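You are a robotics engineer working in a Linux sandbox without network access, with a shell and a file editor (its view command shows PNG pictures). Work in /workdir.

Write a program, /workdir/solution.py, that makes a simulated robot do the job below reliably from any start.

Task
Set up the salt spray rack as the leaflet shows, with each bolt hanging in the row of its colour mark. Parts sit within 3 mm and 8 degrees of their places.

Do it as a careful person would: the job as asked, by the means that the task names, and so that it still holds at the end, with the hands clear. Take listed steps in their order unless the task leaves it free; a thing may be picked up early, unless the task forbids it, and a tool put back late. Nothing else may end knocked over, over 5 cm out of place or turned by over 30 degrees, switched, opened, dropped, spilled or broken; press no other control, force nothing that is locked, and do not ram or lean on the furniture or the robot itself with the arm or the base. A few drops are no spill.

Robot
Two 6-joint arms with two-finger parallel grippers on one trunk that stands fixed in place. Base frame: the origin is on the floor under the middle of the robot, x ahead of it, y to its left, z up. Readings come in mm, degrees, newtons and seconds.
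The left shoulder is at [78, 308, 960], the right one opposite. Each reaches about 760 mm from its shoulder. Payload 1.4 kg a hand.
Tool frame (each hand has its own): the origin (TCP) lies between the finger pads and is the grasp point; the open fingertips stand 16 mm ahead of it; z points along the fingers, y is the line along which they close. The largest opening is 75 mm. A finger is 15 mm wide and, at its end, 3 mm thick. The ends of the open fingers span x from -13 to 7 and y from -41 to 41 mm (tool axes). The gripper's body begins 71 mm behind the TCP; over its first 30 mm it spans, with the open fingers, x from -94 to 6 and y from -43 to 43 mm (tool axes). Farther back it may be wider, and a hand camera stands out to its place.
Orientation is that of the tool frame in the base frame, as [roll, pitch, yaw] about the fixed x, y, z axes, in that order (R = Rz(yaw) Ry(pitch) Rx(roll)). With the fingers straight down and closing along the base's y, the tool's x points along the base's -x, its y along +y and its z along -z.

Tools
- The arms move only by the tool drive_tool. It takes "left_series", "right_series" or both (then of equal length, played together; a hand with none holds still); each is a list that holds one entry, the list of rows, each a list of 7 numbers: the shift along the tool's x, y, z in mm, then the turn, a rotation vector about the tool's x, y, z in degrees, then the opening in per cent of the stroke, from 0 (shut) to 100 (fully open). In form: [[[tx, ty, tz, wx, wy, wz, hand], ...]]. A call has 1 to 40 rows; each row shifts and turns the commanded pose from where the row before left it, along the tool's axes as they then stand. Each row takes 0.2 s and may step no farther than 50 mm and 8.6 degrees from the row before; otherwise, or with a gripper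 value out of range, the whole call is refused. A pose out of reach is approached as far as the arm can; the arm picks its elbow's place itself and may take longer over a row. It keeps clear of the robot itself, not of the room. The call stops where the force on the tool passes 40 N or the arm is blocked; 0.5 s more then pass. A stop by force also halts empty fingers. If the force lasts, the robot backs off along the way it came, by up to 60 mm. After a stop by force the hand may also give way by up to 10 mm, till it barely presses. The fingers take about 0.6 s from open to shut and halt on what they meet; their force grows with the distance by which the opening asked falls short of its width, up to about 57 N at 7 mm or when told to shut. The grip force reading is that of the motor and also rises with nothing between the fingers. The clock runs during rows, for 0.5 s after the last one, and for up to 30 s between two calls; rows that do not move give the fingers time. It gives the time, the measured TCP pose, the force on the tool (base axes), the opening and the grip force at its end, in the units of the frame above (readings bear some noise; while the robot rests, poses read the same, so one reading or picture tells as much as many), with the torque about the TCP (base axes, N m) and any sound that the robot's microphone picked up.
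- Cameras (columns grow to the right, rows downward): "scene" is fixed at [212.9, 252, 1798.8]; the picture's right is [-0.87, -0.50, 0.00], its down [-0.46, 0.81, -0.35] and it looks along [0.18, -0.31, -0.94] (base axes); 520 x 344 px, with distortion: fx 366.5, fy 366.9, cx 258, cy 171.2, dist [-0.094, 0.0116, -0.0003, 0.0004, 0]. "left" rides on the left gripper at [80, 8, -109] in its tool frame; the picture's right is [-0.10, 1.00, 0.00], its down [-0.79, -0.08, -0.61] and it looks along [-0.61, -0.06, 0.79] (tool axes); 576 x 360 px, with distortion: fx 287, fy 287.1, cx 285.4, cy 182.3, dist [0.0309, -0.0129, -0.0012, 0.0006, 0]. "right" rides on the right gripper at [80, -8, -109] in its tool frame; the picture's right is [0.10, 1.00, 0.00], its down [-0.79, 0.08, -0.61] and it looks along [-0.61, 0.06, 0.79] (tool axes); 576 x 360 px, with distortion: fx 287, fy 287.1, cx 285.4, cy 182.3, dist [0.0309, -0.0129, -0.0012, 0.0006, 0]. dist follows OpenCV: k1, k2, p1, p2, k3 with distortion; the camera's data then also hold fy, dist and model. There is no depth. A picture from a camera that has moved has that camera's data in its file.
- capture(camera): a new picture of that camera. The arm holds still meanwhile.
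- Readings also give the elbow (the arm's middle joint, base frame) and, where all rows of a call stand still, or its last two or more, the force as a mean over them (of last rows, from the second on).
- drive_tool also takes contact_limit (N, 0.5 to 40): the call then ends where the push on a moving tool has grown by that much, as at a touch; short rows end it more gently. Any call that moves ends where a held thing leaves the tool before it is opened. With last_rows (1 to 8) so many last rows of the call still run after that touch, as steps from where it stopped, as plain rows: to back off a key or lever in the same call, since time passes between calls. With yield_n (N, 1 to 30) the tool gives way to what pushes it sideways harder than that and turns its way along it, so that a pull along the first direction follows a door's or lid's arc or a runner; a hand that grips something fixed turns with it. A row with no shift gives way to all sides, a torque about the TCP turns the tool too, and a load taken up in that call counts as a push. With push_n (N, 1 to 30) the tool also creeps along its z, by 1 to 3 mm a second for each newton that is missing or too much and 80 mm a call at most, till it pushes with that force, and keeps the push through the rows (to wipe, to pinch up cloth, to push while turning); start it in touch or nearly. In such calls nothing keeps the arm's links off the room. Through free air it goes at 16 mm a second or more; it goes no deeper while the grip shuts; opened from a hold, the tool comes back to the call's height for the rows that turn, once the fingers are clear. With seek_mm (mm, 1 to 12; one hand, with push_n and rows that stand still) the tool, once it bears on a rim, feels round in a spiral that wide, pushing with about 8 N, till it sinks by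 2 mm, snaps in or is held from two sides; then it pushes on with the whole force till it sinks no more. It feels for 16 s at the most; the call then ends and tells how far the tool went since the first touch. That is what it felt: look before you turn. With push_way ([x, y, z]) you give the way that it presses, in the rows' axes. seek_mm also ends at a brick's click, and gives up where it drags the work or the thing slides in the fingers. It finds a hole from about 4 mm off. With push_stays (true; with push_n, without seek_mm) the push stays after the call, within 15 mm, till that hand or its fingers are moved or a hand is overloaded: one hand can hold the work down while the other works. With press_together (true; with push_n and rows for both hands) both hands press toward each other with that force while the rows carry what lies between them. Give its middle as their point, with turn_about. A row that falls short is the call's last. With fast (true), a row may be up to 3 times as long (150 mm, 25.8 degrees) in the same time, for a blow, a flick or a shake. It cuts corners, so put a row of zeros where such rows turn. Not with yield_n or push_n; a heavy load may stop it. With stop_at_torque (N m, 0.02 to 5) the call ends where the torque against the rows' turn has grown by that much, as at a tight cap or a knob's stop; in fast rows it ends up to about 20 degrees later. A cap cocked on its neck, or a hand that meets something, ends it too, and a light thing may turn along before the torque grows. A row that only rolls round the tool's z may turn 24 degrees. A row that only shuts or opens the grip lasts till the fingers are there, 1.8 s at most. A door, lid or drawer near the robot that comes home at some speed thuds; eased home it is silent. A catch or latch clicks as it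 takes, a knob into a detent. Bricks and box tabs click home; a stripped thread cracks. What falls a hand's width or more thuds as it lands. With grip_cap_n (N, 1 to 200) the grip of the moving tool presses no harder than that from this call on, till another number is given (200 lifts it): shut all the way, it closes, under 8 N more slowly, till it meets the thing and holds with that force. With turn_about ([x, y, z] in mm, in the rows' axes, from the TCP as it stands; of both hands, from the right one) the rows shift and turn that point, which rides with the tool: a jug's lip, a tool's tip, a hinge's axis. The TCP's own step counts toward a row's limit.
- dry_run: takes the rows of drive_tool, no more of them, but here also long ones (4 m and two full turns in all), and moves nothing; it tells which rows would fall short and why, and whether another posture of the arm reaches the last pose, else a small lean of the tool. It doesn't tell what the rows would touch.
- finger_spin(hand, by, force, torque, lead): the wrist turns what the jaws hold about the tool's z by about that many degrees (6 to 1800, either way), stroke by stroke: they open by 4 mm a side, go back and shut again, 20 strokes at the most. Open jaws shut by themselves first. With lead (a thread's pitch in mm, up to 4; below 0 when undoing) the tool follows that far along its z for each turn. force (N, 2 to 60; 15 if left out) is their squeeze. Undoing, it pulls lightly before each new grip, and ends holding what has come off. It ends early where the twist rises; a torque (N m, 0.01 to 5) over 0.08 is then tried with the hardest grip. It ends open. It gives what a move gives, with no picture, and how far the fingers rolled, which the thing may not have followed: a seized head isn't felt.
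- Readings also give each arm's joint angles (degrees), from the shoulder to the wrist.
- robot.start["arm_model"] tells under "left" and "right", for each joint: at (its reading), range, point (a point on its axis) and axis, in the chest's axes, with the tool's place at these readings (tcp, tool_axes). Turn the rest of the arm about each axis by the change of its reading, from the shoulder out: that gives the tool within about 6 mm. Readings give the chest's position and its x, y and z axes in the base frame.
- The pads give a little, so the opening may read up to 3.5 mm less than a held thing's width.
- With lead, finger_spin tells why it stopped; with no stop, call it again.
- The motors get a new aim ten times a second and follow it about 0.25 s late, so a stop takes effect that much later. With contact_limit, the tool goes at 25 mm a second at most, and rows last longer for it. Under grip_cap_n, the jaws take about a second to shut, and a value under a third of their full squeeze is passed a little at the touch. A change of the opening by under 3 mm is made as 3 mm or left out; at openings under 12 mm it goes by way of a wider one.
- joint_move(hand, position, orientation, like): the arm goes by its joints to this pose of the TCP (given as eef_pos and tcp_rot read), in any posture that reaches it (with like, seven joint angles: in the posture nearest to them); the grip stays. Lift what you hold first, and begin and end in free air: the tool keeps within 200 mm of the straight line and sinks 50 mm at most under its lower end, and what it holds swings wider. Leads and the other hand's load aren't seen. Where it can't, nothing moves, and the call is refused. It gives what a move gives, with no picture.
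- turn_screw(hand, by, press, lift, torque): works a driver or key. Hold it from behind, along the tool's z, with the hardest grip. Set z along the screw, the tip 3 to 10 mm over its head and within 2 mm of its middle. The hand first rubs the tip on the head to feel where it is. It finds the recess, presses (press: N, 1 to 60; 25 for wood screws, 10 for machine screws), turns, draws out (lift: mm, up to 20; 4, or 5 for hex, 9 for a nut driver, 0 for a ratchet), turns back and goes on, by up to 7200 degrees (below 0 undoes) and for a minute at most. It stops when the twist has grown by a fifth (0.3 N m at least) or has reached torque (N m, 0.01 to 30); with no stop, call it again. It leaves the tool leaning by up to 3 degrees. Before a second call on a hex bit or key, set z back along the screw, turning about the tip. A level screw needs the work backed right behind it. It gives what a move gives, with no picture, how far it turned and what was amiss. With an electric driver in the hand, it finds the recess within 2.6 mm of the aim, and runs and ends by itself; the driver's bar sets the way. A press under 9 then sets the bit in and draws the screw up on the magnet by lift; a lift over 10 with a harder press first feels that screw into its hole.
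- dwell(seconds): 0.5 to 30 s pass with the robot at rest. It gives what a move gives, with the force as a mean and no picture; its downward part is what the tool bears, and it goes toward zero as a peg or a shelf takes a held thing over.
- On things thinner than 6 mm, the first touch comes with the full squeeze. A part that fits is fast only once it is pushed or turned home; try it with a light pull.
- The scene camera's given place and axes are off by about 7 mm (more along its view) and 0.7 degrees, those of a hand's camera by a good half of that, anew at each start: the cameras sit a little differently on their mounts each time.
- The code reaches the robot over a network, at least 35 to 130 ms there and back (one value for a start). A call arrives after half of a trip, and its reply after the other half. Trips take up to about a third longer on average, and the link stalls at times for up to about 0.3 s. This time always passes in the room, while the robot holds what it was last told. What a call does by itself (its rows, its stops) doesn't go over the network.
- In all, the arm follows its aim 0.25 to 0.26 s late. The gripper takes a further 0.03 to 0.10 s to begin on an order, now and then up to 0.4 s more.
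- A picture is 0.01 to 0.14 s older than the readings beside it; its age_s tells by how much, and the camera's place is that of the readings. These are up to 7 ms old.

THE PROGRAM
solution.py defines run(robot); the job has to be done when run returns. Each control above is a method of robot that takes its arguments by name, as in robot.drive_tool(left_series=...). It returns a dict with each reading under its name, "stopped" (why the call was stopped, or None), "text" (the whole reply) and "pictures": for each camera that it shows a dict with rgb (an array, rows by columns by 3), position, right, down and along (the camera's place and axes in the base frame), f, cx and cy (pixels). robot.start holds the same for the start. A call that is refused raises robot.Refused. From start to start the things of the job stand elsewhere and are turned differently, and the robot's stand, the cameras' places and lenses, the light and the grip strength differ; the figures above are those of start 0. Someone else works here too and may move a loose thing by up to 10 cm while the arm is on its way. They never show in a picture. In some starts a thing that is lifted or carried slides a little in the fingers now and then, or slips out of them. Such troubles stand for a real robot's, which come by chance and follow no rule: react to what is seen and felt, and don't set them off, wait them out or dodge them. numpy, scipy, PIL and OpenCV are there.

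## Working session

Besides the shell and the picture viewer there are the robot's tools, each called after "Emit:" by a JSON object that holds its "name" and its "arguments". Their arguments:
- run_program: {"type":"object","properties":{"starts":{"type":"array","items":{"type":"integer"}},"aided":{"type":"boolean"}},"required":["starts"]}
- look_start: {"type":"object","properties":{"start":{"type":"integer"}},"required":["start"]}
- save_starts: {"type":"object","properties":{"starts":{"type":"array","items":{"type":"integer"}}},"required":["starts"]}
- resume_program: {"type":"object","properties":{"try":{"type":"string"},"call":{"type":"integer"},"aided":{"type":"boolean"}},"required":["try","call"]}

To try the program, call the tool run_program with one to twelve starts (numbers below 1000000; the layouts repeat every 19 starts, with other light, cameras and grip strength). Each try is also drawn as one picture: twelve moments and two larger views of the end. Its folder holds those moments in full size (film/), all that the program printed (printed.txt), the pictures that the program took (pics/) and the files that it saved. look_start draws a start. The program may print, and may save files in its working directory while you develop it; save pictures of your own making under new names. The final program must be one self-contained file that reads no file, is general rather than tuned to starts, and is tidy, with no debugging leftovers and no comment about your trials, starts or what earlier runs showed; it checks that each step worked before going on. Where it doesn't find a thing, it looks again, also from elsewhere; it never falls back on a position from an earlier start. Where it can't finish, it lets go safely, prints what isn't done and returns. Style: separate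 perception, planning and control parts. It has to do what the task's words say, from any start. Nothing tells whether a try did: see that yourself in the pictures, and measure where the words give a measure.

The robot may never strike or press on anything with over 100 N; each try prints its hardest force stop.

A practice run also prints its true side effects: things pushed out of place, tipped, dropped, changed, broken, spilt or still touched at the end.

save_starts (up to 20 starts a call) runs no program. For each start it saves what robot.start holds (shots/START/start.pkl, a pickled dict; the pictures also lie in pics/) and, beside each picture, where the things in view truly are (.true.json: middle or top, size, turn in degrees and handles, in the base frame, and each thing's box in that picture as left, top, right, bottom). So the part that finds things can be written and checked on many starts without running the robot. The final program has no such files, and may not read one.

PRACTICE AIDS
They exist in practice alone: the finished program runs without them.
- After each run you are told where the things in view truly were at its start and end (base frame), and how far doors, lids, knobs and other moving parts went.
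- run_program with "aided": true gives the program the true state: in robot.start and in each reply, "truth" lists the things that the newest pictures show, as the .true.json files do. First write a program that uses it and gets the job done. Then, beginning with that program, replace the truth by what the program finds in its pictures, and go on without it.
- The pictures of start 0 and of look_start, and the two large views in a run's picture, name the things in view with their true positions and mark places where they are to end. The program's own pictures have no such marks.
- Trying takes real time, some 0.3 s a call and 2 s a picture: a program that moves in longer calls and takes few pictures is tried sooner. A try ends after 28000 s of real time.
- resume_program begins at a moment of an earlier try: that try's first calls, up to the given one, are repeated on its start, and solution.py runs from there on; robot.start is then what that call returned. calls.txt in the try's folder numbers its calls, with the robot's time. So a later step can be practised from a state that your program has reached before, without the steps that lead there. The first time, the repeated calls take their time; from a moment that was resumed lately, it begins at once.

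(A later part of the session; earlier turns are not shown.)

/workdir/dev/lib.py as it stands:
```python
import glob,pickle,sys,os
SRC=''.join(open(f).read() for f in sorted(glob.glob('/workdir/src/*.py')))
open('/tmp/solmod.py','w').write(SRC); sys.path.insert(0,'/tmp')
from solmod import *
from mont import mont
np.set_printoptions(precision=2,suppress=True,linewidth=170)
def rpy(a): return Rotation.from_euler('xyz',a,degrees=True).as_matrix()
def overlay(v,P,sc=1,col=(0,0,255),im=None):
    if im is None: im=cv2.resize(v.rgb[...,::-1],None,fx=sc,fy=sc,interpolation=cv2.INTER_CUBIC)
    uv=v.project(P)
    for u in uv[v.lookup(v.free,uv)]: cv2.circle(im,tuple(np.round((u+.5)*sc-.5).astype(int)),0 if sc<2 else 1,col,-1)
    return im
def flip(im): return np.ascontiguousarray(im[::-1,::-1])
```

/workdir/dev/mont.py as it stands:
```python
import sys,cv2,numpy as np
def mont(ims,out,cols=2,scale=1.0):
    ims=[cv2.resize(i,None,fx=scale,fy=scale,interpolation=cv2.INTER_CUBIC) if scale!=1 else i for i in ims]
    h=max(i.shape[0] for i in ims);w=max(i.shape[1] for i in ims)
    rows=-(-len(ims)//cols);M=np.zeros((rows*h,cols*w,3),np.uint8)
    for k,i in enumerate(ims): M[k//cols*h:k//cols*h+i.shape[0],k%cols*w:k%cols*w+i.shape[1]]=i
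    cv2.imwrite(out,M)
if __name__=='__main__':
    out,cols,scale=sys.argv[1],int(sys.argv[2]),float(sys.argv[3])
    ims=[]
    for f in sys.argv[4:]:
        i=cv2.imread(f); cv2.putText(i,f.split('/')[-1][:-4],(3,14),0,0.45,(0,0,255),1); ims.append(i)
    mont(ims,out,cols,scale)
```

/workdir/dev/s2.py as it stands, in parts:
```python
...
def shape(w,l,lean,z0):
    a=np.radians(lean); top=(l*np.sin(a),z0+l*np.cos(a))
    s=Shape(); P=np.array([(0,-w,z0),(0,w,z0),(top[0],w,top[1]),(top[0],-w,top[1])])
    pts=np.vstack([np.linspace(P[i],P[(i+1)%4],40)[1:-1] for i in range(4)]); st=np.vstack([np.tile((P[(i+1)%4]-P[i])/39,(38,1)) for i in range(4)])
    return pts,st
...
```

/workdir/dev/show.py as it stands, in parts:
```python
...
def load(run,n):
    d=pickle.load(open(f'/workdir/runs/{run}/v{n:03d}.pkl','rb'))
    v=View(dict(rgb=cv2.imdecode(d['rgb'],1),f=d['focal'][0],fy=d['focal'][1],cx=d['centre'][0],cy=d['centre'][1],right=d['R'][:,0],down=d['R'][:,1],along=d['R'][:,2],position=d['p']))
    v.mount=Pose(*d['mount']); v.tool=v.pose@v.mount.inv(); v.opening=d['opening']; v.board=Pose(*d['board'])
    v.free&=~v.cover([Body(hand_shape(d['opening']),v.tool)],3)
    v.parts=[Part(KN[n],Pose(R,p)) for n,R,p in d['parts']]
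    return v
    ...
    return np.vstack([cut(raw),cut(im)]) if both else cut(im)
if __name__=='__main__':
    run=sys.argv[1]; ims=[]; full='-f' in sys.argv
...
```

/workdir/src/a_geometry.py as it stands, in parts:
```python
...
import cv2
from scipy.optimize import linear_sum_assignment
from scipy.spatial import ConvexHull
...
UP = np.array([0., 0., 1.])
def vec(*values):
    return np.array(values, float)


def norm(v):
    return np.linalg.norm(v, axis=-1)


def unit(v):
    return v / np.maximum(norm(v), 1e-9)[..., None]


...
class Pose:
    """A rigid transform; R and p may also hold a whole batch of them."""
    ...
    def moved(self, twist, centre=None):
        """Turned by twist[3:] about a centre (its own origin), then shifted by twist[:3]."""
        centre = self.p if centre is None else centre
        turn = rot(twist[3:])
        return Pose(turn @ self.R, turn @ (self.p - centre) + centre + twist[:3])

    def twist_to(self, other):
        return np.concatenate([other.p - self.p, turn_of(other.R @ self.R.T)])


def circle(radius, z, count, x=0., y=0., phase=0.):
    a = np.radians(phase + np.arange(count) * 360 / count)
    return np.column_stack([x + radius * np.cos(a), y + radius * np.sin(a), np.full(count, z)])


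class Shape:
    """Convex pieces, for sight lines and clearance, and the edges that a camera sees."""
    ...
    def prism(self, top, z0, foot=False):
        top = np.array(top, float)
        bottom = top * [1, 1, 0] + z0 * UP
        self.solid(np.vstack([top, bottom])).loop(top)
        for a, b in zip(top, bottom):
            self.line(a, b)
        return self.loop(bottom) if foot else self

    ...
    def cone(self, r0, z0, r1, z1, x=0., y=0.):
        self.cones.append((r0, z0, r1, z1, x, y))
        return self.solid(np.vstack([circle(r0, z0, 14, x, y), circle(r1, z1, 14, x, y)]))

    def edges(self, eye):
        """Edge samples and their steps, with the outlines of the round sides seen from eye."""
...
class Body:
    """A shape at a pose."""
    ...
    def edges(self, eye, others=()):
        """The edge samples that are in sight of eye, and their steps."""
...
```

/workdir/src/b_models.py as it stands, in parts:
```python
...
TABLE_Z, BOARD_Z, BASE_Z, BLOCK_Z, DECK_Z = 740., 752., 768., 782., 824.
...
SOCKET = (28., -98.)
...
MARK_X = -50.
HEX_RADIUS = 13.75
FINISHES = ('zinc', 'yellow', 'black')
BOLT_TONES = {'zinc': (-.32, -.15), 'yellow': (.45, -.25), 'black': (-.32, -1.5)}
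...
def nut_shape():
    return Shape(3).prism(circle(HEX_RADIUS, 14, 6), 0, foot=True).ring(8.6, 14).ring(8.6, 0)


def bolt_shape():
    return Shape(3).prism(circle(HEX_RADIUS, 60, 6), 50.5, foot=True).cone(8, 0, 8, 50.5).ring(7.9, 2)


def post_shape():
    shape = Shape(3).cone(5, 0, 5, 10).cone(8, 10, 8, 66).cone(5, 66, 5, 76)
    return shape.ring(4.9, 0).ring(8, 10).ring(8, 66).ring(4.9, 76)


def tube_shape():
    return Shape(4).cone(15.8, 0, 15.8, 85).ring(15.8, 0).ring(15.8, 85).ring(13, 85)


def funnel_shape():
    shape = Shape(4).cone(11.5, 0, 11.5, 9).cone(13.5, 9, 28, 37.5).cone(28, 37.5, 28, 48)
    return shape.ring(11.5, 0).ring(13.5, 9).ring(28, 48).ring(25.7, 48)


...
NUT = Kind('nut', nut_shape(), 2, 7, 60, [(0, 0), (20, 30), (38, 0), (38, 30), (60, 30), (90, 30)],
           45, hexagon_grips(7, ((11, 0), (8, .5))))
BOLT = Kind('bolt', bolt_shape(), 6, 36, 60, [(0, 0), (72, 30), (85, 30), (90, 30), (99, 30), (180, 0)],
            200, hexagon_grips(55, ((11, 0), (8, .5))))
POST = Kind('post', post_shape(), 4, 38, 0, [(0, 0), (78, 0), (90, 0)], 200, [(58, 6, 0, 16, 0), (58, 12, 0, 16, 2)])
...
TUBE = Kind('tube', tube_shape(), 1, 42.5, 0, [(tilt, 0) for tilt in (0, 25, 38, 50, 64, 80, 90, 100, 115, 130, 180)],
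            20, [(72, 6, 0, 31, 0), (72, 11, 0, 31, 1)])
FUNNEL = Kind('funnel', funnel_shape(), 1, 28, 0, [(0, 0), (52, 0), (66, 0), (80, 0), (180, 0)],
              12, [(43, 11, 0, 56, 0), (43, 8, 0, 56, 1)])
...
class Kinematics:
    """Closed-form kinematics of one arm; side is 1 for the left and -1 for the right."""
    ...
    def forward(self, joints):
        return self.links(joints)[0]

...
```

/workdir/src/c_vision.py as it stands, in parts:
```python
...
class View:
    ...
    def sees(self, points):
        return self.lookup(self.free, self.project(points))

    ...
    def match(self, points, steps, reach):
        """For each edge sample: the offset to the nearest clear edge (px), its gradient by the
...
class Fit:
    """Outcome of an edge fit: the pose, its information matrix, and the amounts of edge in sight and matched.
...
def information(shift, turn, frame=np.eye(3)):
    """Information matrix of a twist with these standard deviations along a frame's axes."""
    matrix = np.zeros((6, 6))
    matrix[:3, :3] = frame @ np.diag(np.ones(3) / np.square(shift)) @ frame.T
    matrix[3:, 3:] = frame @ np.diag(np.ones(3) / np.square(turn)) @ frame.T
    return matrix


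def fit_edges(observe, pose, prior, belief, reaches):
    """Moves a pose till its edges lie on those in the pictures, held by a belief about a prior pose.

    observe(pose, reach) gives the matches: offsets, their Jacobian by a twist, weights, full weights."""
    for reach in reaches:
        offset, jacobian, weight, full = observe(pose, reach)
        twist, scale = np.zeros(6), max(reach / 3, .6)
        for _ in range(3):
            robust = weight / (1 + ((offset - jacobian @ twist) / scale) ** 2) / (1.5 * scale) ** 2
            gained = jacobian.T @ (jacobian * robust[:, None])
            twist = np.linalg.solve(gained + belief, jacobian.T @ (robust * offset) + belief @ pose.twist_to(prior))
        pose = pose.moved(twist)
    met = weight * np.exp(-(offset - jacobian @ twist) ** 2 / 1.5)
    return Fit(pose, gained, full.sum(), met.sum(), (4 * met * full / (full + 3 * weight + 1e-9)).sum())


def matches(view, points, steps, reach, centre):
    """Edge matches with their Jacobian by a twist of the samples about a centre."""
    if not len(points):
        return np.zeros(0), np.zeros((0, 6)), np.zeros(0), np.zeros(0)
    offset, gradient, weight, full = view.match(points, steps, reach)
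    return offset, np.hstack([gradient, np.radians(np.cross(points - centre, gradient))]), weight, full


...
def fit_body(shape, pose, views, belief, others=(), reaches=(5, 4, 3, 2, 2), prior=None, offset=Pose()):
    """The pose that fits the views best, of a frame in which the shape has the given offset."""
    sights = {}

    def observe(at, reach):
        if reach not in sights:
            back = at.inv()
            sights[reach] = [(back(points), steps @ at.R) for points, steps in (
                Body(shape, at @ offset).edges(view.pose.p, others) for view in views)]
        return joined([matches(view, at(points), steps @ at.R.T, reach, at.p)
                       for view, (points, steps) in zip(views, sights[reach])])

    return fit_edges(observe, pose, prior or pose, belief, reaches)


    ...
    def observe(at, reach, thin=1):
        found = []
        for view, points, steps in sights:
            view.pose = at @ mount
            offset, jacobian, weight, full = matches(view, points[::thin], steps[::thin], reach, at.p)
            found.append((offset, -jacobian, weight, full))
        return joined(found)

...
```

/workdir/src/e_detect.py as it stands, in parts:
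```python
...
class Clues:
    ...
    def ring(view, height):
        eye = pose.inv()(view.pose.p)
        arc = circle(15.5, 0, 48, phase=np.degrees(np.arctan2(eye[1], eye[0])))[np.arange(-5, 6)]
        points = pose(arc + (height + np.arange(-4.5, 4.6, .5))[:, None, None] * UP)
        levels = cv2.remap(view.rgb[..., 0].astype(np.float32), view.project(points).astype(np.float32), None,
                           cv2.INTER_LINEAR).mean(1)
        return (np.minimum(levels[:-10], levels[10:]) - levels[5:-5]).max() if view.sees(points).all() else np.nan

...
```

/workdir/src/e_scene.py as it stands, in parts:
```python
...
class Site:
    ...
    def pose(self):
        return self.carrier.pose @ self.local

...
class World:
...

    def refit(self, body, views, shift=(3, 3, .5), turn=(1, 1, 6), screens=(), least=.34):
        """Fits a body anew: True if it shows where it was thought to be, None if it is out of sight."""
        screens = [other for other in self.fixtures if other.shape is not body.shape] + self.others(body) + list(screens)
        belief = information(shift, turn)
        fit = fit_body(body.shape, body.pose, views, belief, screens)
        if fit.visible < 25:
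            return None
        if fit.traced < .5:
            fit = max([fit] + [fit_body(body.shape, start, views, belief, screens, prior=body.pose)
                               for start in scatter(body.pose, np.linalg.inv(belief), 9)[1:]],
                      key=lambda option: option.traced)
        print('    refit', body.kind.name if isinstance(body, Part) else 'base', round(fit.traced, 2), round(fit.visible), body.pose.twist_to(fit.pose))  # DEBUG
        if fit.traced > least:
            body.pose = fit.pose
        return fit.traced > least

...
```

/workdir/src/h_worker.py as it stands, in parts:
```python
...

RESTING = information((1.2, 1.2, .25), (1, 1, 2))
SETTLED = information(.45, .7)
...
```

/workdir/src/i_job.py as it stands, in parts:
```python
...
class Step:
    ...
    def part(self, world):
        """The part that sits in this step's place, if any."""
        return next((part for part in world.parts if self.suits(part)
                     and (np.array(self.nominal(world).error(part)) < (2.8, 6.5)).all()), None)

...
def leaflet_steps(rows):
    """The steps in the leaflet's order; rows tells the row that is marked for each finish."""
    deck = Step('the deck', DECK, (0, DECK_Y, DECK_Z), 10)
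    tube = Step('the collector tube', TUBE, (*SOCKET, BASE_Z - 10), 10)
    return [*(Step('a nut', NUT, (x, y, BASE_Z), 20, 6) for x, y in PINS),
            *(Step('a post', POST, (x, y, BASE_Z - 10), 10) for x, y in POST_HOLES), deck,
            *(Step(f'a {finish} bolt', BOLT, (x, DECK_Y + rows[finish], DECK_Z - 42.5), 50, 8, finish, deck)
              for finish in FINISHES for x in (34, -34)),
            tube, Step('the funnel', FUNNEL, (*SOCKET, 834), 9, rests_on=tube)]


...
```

View /workdir/runs/011_start1/film.png

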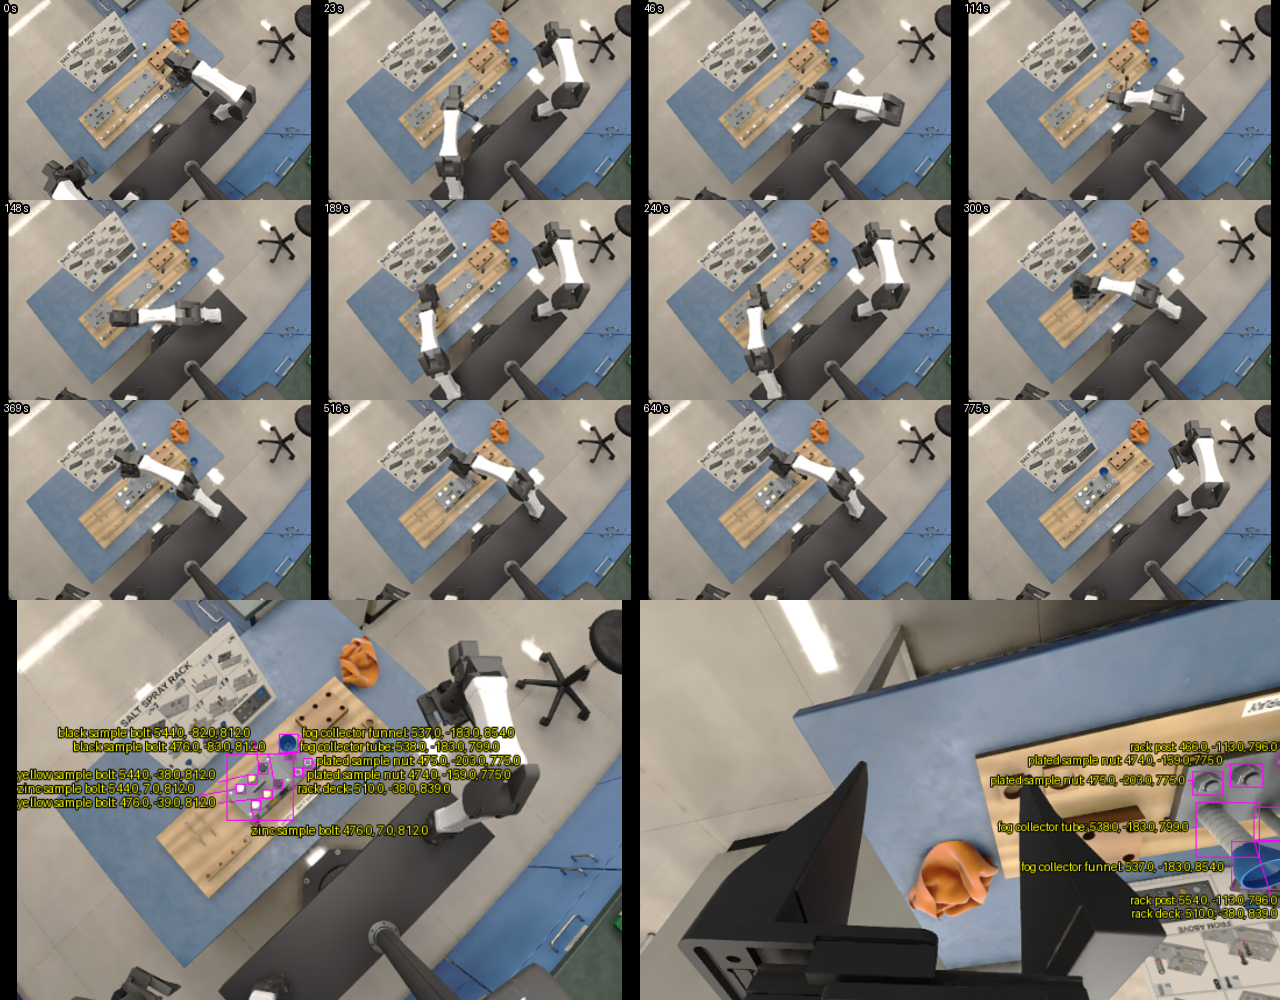

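```bash
cd /workdir; grep -vE "^    look|hop" runs/011_start1/printed.txt | cut -c1-170 | awk '/STEP a black bolt \(-34/{f=1} f' | head -75; grep -B3 -A8 "does not show where" runs/011_start1/printed.txt | cut -c1-170; grep hop runs/011_start1/printed.txt | head -40
```

```text
STEP a black bolt (-34, 2.0, 781.5) try 1
    refit bolt 0.61 89 [ 0.66  0.23 -0.18 -0.09  0.64 -0.64]
    at grip [-2.27  0.99 -1.56] [0.27 0.37 0.  ]
    gripped 23.4 56.5
    inspect  0.65 0.7 65 0.4 [-0.26  0.62  0.11 -0.7   0.54 -0.1 ] [-0.64  0.69  1.64 -0.61  1.33  0.36]
      held err [ 1.3  -0.63 -0.44] tilt 1.5 0
    reach [ 3.34  0.35  4.3   0.12 -0.66  0.02]
    inspect  0.61 0.67 65 0.3 [-0.12  0.03  0.12 -0.04 -0.01 -0.03] [-0.78  0.09  1.98 -0.12  0.67 -0.2 ]
      held err [ 1.48 -0.86 -0.08] tilt 2.1 1
    inspect  0.68 0.74 65 0.5 [ 0.02 -0.05  0.01  0.02  0.02 -0.  ] [-0.43  0.03  1.85 -0.1   0.96 -0.03]
      held err [ 1.94 -0.2  -1.06] tilt 0.3 1
    refit deck 0.74 255 [ 0.17  0.19 -0.07  0.   -0.    0.08]
    hover [-0.07  0.27 60.51  0.06  0.15 -0.22]
    peck 0 8 [ 0.16  0.07 42.56  0.03 -0.06  0.19] lead [0. 0. 0. 0. 0. 0.] [-0.1, 0.0, 0.6]
    down 5.194915777166557 [ 1.73  0.75  6.18 -0.   -0.13 -0.06] [2.8, -0.3, 2.9]
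    refit bolt 0.67 71 [ 0.23  0.02  0.1  -0.05  0.55  0.74]
    placed [0.59 0.93]
STEP the collector tube (28.0, -98.0, 758.0) try 1
    refit tube 0.71 99 [ 0.49  0.36 -0.02 -0.34 -0.04  0.01]
    at grip [-0.48 -0.78 -0.25] [-0.03  0.29  0.03]
    gripped 31.0 16.2
    inspect  0.58 0.64 70 0.5 [ 0.14 -0.88 -0.12  0.57  0.08 -0.19] [ 0.4  -0.85 -1.5   0.44 -0.6  -0.57]
      held err [ 0.24  0.62 -0.46] tilt 1.1 1
    reach [-1.45 -0.51  0.59 -0.03 -0.27  0.06]
    inspect  0.58 0.64 70 0.6 [ 0.14  0.05 -0.1  -0.    0.05 -0.  ] [ 0.42  0.06 -1.83 -0.05 -0.81  0.07]
      held err [-0.1   0.14 -0.08] tilt 1.2 1
    inspect  0.62 0.65 70 0.4 [ 0.01 -0.03 -0.02  0.    0.01 -0.  ] [ 0.25  0.01 -1.08 -0.1  -0.52  0.18]
      held err [ 0.65  0.07 -0.98] tilt 0.2 0
    refit base 0.72 92 [-0.05  0.15 -0.08 -0.01 -0.   -0.1 ]
    hover [ 0.63 -0.1  19.7   0.03  0.23  0.14]
    peck 0 8 [ 0.42  0.63  2.18 -0.06 -0.17 -0.16] lead [0. 0. 0. 0. 0. 0.] [-0.5, -1.1, 1.7]
    down 0.0 [ 0.14  1.02 -0.7  -0.07 -0.28  0.2 ] [-0.1, 1.0, 2.9]
    refit tube 0.79 80 [-0.64 -1.04 -0.44 -0.18  0.05  0.01]
    placed [1.17 0.19]
STEP the funnel (28.0, -98.0, 834) try 1
    refit funnel 0.69 124 [ 0.28 -0.49  0.29  0.06 -0.03 -0.11]
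    at grip [-0.55  0.1  -0.1 ] [-0.04  0.04 -0.26]
    gripped 55.1 15.9
    inspect  0.69 0.69 95 0.2 [-0.52  0.03  0.17 -0.18 -0.02  0.09] [-0.3  -0.07 -0.15 -0.07  0.04  0.15]
      held err [-0.05  0.3   0.33] tilt 0.2 0
    reach [-0.05 -1.2   0.67 -0.09  0.   -0.15]
    inspect  0.69 0.69 95 0.1 [-0.01  0.01 -0.01  0.   -0.02 -0.  ] [ 0.12 -0.02 -0.18  0.01  0.03 -0.02]
      held err [-0.25 -0.53  0.67] tilt 0.2 0
    inspect  0.65 0.65 95 0.1 [ 0.01  0.02 -0.   -0.01  0.02  0.  ] [-0.12  0.02  0.16  0.01 -0.02 -0.03]
      held err [0.5  0.78 0.01] tilt 0.1 0
    refit tube 0.65 68 [-0.01  0.12  0.03 -0.   -0.    0.  ]
    hover [ 0.27  1.3  18.6   0.21 -0.18 -0.14]
    peck 0 8 [ 0.61 -0.89 -0.8  -0.1  -0.05  0.29] lead [0. 0. 0. 0. 0. 0.] [-1.2, 0.7, 2.0]
    down 0.0 [-1.19 -0.59 -1.81 -0.08  0.16 -0.06] [7.3, 0.9, 1.4]
      OFF funnel [ 533.31 -158.42  861.41] [0.3  0.57 3.41] 0
    refit funnel 0.78 106 [-1.11 -0.69 -2.75  0.21  0.    0.  ]
    placed [3.07 0.21]
STEP the funnel (28.0, -98.0, 834) try 2
    refit funnel 0.79 104 [ 0.39  0.04 -0.36 -0.15  0.15  0.01]
    at grip [ 1.27 -0.21 -1.17] [-0.21  0.11  0.02]
    gripped 54.9 15.3
    inspect  0.63 0.63 92 0.4 [-1.14 -0.21  0.39 -0.01 -0.28 -0.02] [-0.52 -0.14 -0.41 -0.05 -0.06  0.  ]
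      held err [ 0.58 -0.1   0.32] tilt 0.2 0
    reach [-0.62  0.33 -0.08  0.06  0.13  0.03]
    inspect  0.62 0.62 92 0.2 [-0.22  0.09  0.1  -0.06 -0.17  0.03] [-0.63  0.11  0.57 -0.05 -0.34  0.1 ]
      held err [0.69 0.2  0.53] tilt 0.4 0
    inspect  0.63 0.64 92 0.2 [ 0.01  0.    0.01 -0.    0.01  0.  ] [-0.36 -0.01  0.51  0.   -0.1  -0.  ]
      held err [0.41 0.38 0.33] tilt 0.3 0
    refit tube 0.67 67 [ 0.06  0.03  0.03  0.    0.   -0.  ]
    hover [ 0.09 -1.27 18.89 -0.13 -0.12 -0.05]
    peck 0 8 [-1.19  1.01  0.81  0.08  0.06  0.1 ] lead [0. 0. 0. 0. 0. 0.] [0.1, -0.9, 1.3]
    down 0.0 [-0.41 -0.67 -2.93 -0.21  0.19 -0.1 ] [-5.0, -1.0, -0.2]
      OFF funnel [ 533.37 -158.39  861.44] [ 0.37 -0.4   3.44] 0
    refit funnel 0.77 105 [-1.3  -0.26 -2.71  0.01  0.15  0.01]
    placed [2.98 0.16]
STEP the funnel (28.0, -98.0, 834) try 3
    refit funnel 0.78 104 [ 0.35 -0.21 -0.21  0.08  0.01 -0.01]
    at grip [ 1.35  0.43 -0.17] [0.06 0.01 0.03]
    gripped 55.1 12.5
    inspect  0.65 0.66 94 0.1 [-1.09  0.12  0.42 -0.29 -0.1   0.13] [-1.13  0.12  0.41 -0.21 -0.14  0.34]
    peck 0 8 [ 0.53  0.26 41.27  0.33 -0.2  -0.02] lead [0. 0. 0. 0. 0. 0.] [-0.5, 0.5, 1.6]
    down 5.768213462355902 [ 1.96  0.12  6.04  0.23 -0.24 -0.02] [0.3, 0.8, 3.0]
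    look 63 r t 359.8 0.49 70 [ 0.29  0.11  0.41  0.05 -0.04  0.  ]
a yellow bolt: the bolt does not show where it was set down
STEP a yellow bolt (34, 47.0, 781.5) try 2
    look 64 r t 362.6 0.67 598 [-0.74  0.32 -0.02  0.    0.06  0.03]
    look 65 r t 365.4 0.67 742 [ 1.58 -0.56 -0.43 -0.14 -0.36  0.01]
    look 66 r t 369.4 0.66 269 [ 0.66 -0.49 -0.11 -0.04 -0.11 -0.02]
    look 67 r t 371.7 0.64 376 [-0.24  0.18 -0.21 -0.03  0.06  0.01]
    look 68 r t 375.5 0.66 681 [-0.37 -0.17 -0.78 -0.04  0.06  0.  ]
    refit bolt 0.63 132 [ 0.32 -0.71 -0.31  0.18  0.37  0.27]
    refit bolt 0.69 156 [-0.01 -0.33 -0.12  0.29  0.58 -0.96]
  hop 7.7 direct 7.7 arm -1 [ 7.   11.    0.   23.99  0.  ] 5 goal
  hop 10.4 direct 10.4 arm -1 [ 7.   11.    0.   23.99  0.  ] -5 goal
  hop 10.3 direct 10.3 arm -1 [ 7.   11.    0.   23.99  0.  ] -5 goal
  hop 1.9 direct 1.9 arm -1 [58.  6.  0. 16.  0.] 35 goal
  hop 3.3 direct 3.3 arm -1 [58.  6.  0. 16.  0.] 40 goal
  hop 5.7 direct 5.7 arm 1 [58.  6.  0. 16.  0.] 50 goal
  hop 6.3 direct 6.3 arm 1 [58.  6.  0. 16.  0.] 50 goal
  hop 1.8 direct 1.8 arm 1 [58.  6.  0. 16.  0.] 35 goal
  hop 1.8 direct 1.8 arm 1 [58.  6.  0. 16.  0.] 35 goal
  hop 1.8 direct 1.8 arm 1 [58.  6.  0. 16.  0.] 35 goal
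  hop 2.1 direct 2.1 arm 1 [58.  6.  0. 16.  0.] 35 goal
  hop 2.1 direct 2.1 arm 1 [58.  6.  0. 16.  0.] 35 goal
  hop 0.4 direct 0.4 arm 1 [58.  6.  0. 16.  0.] 15 goal
  hop 3.9 direct 3.9 arm 1 [20.  8.  0. 50.  0.] 40 goal
  hop 8.8 direct 8.8 arm -1 [55.   11.    0.   23.99  0.  ] 45 goal
  hop 7.3 direct 7.3 arm -1 [55.   11.    0.   23.99  0.  ] 40 goal
  hop 6.3 direct 6.3 arm -1 [55.   11.    0.   23.99  0.  ] 50 goal
  hop 4.5 direct 4.5 arm -1 [55.    8.    0.   23.99  0.5 ] 35 goal
  hop 10.5 direct 10.5 arm -1 [55.   11.    0.   23.99  0.  ] 45 goal
  hop 8.5 direct 8.5 arm -1 [55.   11.    0.   23.99  0.  ] 50 goal
  hop 3.5 direct 3.5 arm -1 [55.   11.    0.   23.99  0.  ] 30 goal
  hop 2.6 direct 2.6 arm -1 [55.   11.    0.   23.99  0.  ] 30 goal
  hop 2.1 direct 2.1 arm -1 [55.   11.    0.   23.99  0.  ] 20 goal
  hop 0.6 direct 0.6 arm -1 [72.  6.  0. 31.  0.] 20 goal
  hop 1.0 direct 1.0 arm -1 [43. 11.  0. 56.  0.] 25 goal
  hop 0.8 direct 0.8 arm -1 [43. 11.  0. 56.  0.] 25 goal
  hop 0.8 direct 0.8 arm -1 [43. 11.  0. 56.  0.] 25 goal
  hop 0.8 direct 0.8 arm -1 [43. 11.  0. 56.  0.] 25 goal
  hop 0.8 direct 0.8 arm -1 [43. 11.  0. 56.  0.] 25 goal
  hop 0.8 direct 0.8 arm -1 [43. 11.  0. 56.  0.] 25 goal
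  hop 0.8 direct 0.8 arm -1 [43. 11.  0. 56.  0.] 25 goal
  hop 0.8 direct 0.8 arm -1 [43. 11.  0. 56.  0.] 25 goal
  hop 0.8 direct 0.8 arm -1 [43. 11.  0. 56.  0.] 25 goal
  hop 0.8 direct 0.8 arm -1 [43. 11.  0. 56.  0.] 25 goal
  hop 0.8 direct 0.8 arm -1 [43. 11.  0. 56.  0.] 25 goal
  hop 0.8 direct 0.8 arm -1 [43. 11.  0. 56.  0.] 25 goal
  hop 0.8 direct 0.8 arm -1 [43. 11.  0. 56.  0.] 25 goal
  hop 0.8 direct 0.8 arm -1 [43. 11.  0. 56.  0.] 25 goal
```

```bash
cd /workdir/dev; cat > tr.py <<'E'
from lib import *
for run in sys.argv[1:]:
    T=pickle.load(open(f'../runs/{run}/traces.pkl','rb'))
    rows=[]
    for name,path,q,driven,free,op,order in T:
        K=Kinematics(1 if name=='left' else -1); e=K.forward(path[-1]).twist_to(K.forward(q))
        rows.append([free,len(path),path[-1][2],*e[:3],*((q-path[-1])*driven),*driven])
    a=np.array(rows); fr=a[a[:,0]==1]
    print(run,len(a),'free: cart rms',np.sqrt((fr[:,3:6]**2).mean(0)),'p90',np.percentile(abs(fr[:,3:6]),90,axis=0),'max',abs(fr[:,3:6]).max(0))
    print('  overshoot mean',[round(fr[fr[:,12+i]!=0,6+i].mean(),2) for i in range(6)],'sd',[round(fr[fr[:,12+i]!=0,6+i].std(),2) for i in range(6)])
    print('  j4 pct',np.percentile(a[:,2],(0,5,25,50)))
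E
python tr.py 011_start1
```

```text
011_start1 291 free: cart rms [1.85 1.38 2.93] p90 [2.5  2.19 4.45] max [ 7.51  5.41 15.19]
  overshoot mean [np.float64(0.02), np.float64(0.14), np.float64(0.01), np.float64(-0.03), np.float64(-0.02), np.float64(0.03)] sd [np.float64(0.16), np.float64(0.32), np.float64(0.52), np.float64(0.45), np.float64(0.21), np.float64(0.26)]
  j4 pct [37.94 64.21 72.28 76.7 ]
```

```bash
cd /workdir/dev; cat > dims.py <<'E'
from show import *
CEN={'nut':7,'bolt':30,'tube':42.5,'funnel':24,'post':38,'deck':15}
def cases(runs,kind,maxd=190):
    out=[]
    for run in runs:
        for f in sorted(glob.glob(f'../runs/{run}/v*.pkl')):
            n=int(f[-7:-4]); d=pickle.load(open(f,'rb'))
            if not d.get('truth') or n<13 or (kind is FUNNEL and n>100): continue
            v=None
            for i,(name,R,p) in enumerate(d['parts']):
                if name!=kind.name: continue
                c=Pose(R,p)(vec(0,0,CEN[name]))
                if norm(c-d['p'])>maxd: continue
                v=v or load(run,n); part=v.parts[i]
                W=v.board@Pose(None,(-d['base'][0],-d['base'][1],0))
                ts=[t for t in d['truth'] if t['name'].split()[-1]==name]
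                if not ts or not v.sees(c): continue
                t=min(ts,key=lambda t:norm(W(vec(*t['centre']))-c)); e=W(vec(*t['centre']))-c
                if norm(e)>5 or t['tilt']>2: continue
                ray=unit(c-v.pose.p); side=unit(np.cross(ray,UP)); F=np.column_stack([ray,side,np.cross(ray,side)])
                sc=[Body(s(),v.board) for s in (board_shape,base_shape)]+[o for o in v.parts if o is not part]
                mid=Pose(part.pose.R,c+e)
                b=information((.05,1.5,1.5),(.7,.7,3),np.eye(3)); b[:3,:3]=F@np.diag([400,.4,.4])@F.T
                out.append((v,mid,Pose(None,(0,0,-CEN[name])),b,sc,F))
    return out
def score(shape,cs,free=False):
    tot=0; dd=[]; tr=[]
    for v,mid,off,b,sc,F in cs:
        if free: b=b.copy(); b[:3,:3]=F@np.diag([1/25,.4,.4])@F.T
        f=fit_body(shape,mid,[v],b,sc,(3,2,2),offset=off)
        pts,st=Body(shape,f.pose@off).edges(v.pose.p,sc)
        if len(pts)<5: continue
        o,g,w,full=v.match(pts,st,2); tot+=(w*np.exp(-o**2/.6)).sum()/(full.sum()+3); dd.append((f.pose.p-mid.p)@F[:,0]); tr.append(f.traced)
    return (np.mean(dd),np.std(dd),np.mean(tr)) if free else tot/len(cs)
MAK={'bolt':(BOLT,lambda R,top,bot,r,tr,tz:Shape(3).prism(circle(R,top,6),bot,foot=True).cone(r,0,r,bot).ring(tr,tz),[13.75,60,50.5,8,7.9,2]),
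 'post':(POST,lambda r,pr,z1,z2,r0,z0,r3,z3:Shape(3).cone(pr,0,pr,z1).cone(r,z1,r,z2).cone(pr,z2,pr,76).ring(r0,z0).ring(r,z1).ring(r,z2).ring(r3,z3),[8,5,10,66,4.9,0,4.9,76]),
 'nut':(NUT,lambda R,top,bot,r:Shape(3).prism(circle(R,top,6),bot,foot=True).ring(r,top).ring(r,bot),[13.75,14,0,8.6]),
 'tube':(TUBE,lambda r,top,ri:Shape(4).cone(r,0,r,top).ring(r,0).ring(r,top).ring(ri,top),[15.8,85,13]),
 'funnel':(FUNNEL,lambda r0,z1,r1,R,z2,top,ri:Shape(4).cone(r0,0,r0,z1).cone(r1,z1,R,z2).cone(R,z2,R,top).ring(r0,0).ring(r1,z1).ring(R,top).ring(ri,top),[11.5,9,13.5,28,37.5,48,25.7])}
if __name__=='__main__':
  for name in sys.argv[2:]:
    kind,make,x=MAK[name]; cs=cases(sys.argv[1].split(','),kind); x=np.array(x,float); best=score(make(*x),cs); print(name,len(cs),round(best,3),np.array(score(make(*x),cs,True)))
    for step in (.4,.2,.1):
        for i in range(len(x)):
            for sg in (-1,1):
                while True:
                    y=x.copy(); y[i]+=sg*step; s=score(make(*y),cs)
                    if s>best+.0005: best,x=s,y
                    else: break
    print('  ',x,round(best,3),np.array(score(make(*x),cs,True)))
E
(python dims.py 011_start1 bolt nut > /tmp/d1 & python dims.py 011_start1 post tube funnel > /tmp/d2; wait; cat /tmp/d1 /tmp/d2)
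```

```text
bolt 39 0.473 [1.3  1.79 0.67]
   [13.85 59.7  50.9   7.8   7.3   2.  ] 0.522 [0.35 0.89 0.69]
nut 18 0.43 [0.78 1.55 0.64]
   [13.55 14.3  -0.1   9.1 ] 0.481 [0.67 1.36 0.68]
post 31 0.445 [1.04 1.28 0.62]
   [ 8.   5.2  9.3 66.   4.9  0.1  4.9 74.8] 0.483 [0.8  1.47 0.67]
tube 10 0.423 [-1.32  0.48  0.73]
   [16.2 84.7 13.2] 0.574 [0.71 0.93 0.75]
funnel 12 0.546 [-0.13  0.68  0.7 ]
   [11.1  8.8 14.4 28.  36.7 47.9 25.9] 0.586 [0.46 0.35 0.73]
```

```bash
cd /workdir; python - <<'E'
def sub(path,a,b,count=1):
    s=open(path).read(); assert a in s,(path,a); open(path,'w').write(s.replace(a,b,count))
p='src/b_models.py'
sub(p,"HEX_RADIUS = 13.75\n","")
sub(p,"Shape(3).prism(circle(HEX_RADIUS, 14, 6), 0, foot=True).ring(8.6, 14).ring(8.6, 0)","Shape(3).prism(circle(13.6, 14.1, 6), 0, foot=True).ring(9, 14.1).ring(9, 0)")
sub(p,"Shape(3).prism(circle(HEX_RADIUS, 60, 6), 50.5, foot=True).cone(8, 0, 8, 50.5).ring(7.9, 2)","Shape(3).prism(circle(13.8, 59.8, 6), 50.8, foot=True).cone(7.8, 0, 7.8, 50.8).ring(7.4, 2)")
sub(p,'''    shape = Shape(3).cone(5, 0, 5, 10).cone(8, 10, 8, 66).cone(5, 66, 5, 76)
    return shape.ring(4.9, 0).ring(8, 10).ring(8, 66).ring(4.9, 76)''','''    shape = Shape(3).cone(5, 0, 5, 9.7).cone(7.9, 9.7, 7.9, 66).cone(5, 66, 5, 75.4)
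    return shape.ring(4.9, .2).ring(7.9, 9.7).ring(7.9, 66).ring(4.9, 75.4)''')
sub(p,"Shape(4).cone(15.8, 0, 15.8, 85).ring(15.8, 0).ring(15.8, 85).ring(13, 85)","Shape(4).cone(16.1, 0, 16.1, 84.8).ring(16.1, 0).ring(16.1, 84.8).ring(13.2, 84.8)")
sub(p,'''    shape = Shape(4).cone(11.5, 0, 11.5, 9).cone(13.5, 9, 28, 37.5).cone(28, 37.5, 28, 48)
    return shape.ring(11.5, 0).ring(13.5, 9).ring(28, 48).ring(25.7, 48)''','''    shape = Shape(4).cone(11.2, 0, 11.2, 8.8).cone(14.2, 8.8, 28, 36.8).cone(28, 36.8, 28, 48)
    return shape.ring(11.2, 0).ring(14.2, 8.8).ring(28, 48).ring(25.9, 48)''')
p='src/i_job.py'
sub(p,"(*SOCKET, BASE_Z - 10), 10)","(*SOCKET, BASE_Z - 11), 11)")
sub(p,"(*SOCKET, 834), 9,","(*SOCKET, 830.5), 11,")
sub(p,"DECK_Z - 42.5","DECK_Z - 42.3")
p='src/c_vision.py'
sub(p,'''    observe(pose, reach) gives the matches: offsets, their Jacobian by a twist, weights, full weights."""
    for reach in reaches:
        offset, jacobian, weight, full = observe(pose, reach)
        twist, scale = np.zeros(6), max(reach / 3, .6)
        for _ in range(3):
            robust = weight / (1 + ((offset - jacobian @ twist) / scale) ** 2) / (1.5 * scale) ** 2
            gained = jacobian.T @ (jacobian * robust[:, None])
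            twist = np.linalg.solve(gained + belief, jacobian.T @ (robust * offset) + belief @ pose.twist_to(prior))
        pose = pose.moved(twist)
    met = weight * np.exp(-(offset - jacobian @ twist) ** 2 / 1.5)
    return Fit(pose, gained,''','''    observe(pose, reach) gives the matches: offsets, their Jacobian by a twist and a swell, weights, full weights."""
    belief = block_diag(belief, 1)
    for reach in reaches:
        offset, jacobian, weight, full = observe(pose, reach)
        step, scale, pull = np.zeros(7), max(reach / 3, .6), belief[:, :6] @ pose.twist_to(prior)
        for _ in range(3):
            robust = weight / (1 + ((offset - jacobian @ step) / scale) ** 2) / (1.5 * scale) ** 2
            gained = jacobian.T @ (jacobian * robust[:, None])
            step = np.linalg.solve(gained + belief, jacobian.T @ (robust * offset) + pull)
        pose = pose.moved(step[:6])
    met = weight * np.exp(-(offset - jacobian @ step) ** 2 / 1.5)
    return Fit(pose, gained[:6, :6],''')
sub(p,'''def matches(view, points, steps, reach, centre):
    """Edge matches with their Jacobian by a twist of the samples about a centre."""
    if not len(points):
        return np.zeros(0), np.zeros((0, 6)), np.zeros(0), np.zeros(0)
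    offset, gradient, weight, full = view.match(points, steps, reach)
    return offset, np.hstack([gradient, np.radians(np.cross(points - centre, gradient))]), weight, full
''','''def matches(view, points, steps, reach, centre, swell=0.):
    """Edge matches with their Jacobian by a twist of the samples about a centre, and by a swell of that share
    in size: how large a small thing looks tells little of its distance."""
    if not len(points):
        return np.zeros(0), np.zeros((0, 7)), np.zeros(0), np.zeros(0)
    offset, gradient, weight, full = view.match(points, steps, reach)
    growth = swell * ((points - points.mean(0)) * gradient).sum(1, keepdims=True)
    return offset, np.hstack([gradient, np.radians(np.cross(points - centre, gradient)), growth]), weight, full
''')
sub(p,"matches(view, at(points), steps @ at.R.T, reach, at.p)\n","matches(view, at(points), steps @ at.R.T, reach, at.p, swell)\n")
sub(p,"    sights = {}\n","    sights, swell = {}, .4 / np.ptp(np.vstack(shape.hulls), axis=0)[:2].max()\n")
sub('src/a_geometry.py',"from scipy.optimize","from scipy.linalg import block_diag\nfrom scipy.optimize")
sub('src/e_scene.py',"shift=(3, 3, .5), turn=(1, 1, 6)","shift=(1.5, 1.5, .5), turn=(1, 1, 6)")
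sub('src/h_worker.py',"RESTING = information((1.2, 1.2, .25)","RESTING = information((1, 1, .25)")
E
bash dev/build.sh; cd dev; python - <<'E'
from dims import *
for k in (BOLT,NUT,POST,TUBE,FUNNEL):
    print(k.name,np.array(score(k.shape,cases(['011_start1'],k),True)))
E
```

```text
bolt [0.37 0.95 0.69]
nut [0.11 1.39 0.67]
post [0.1  0.92 0.64]
tube [0.22 0.68 0.74]
funnel [0.5  0.28 0.73]
```

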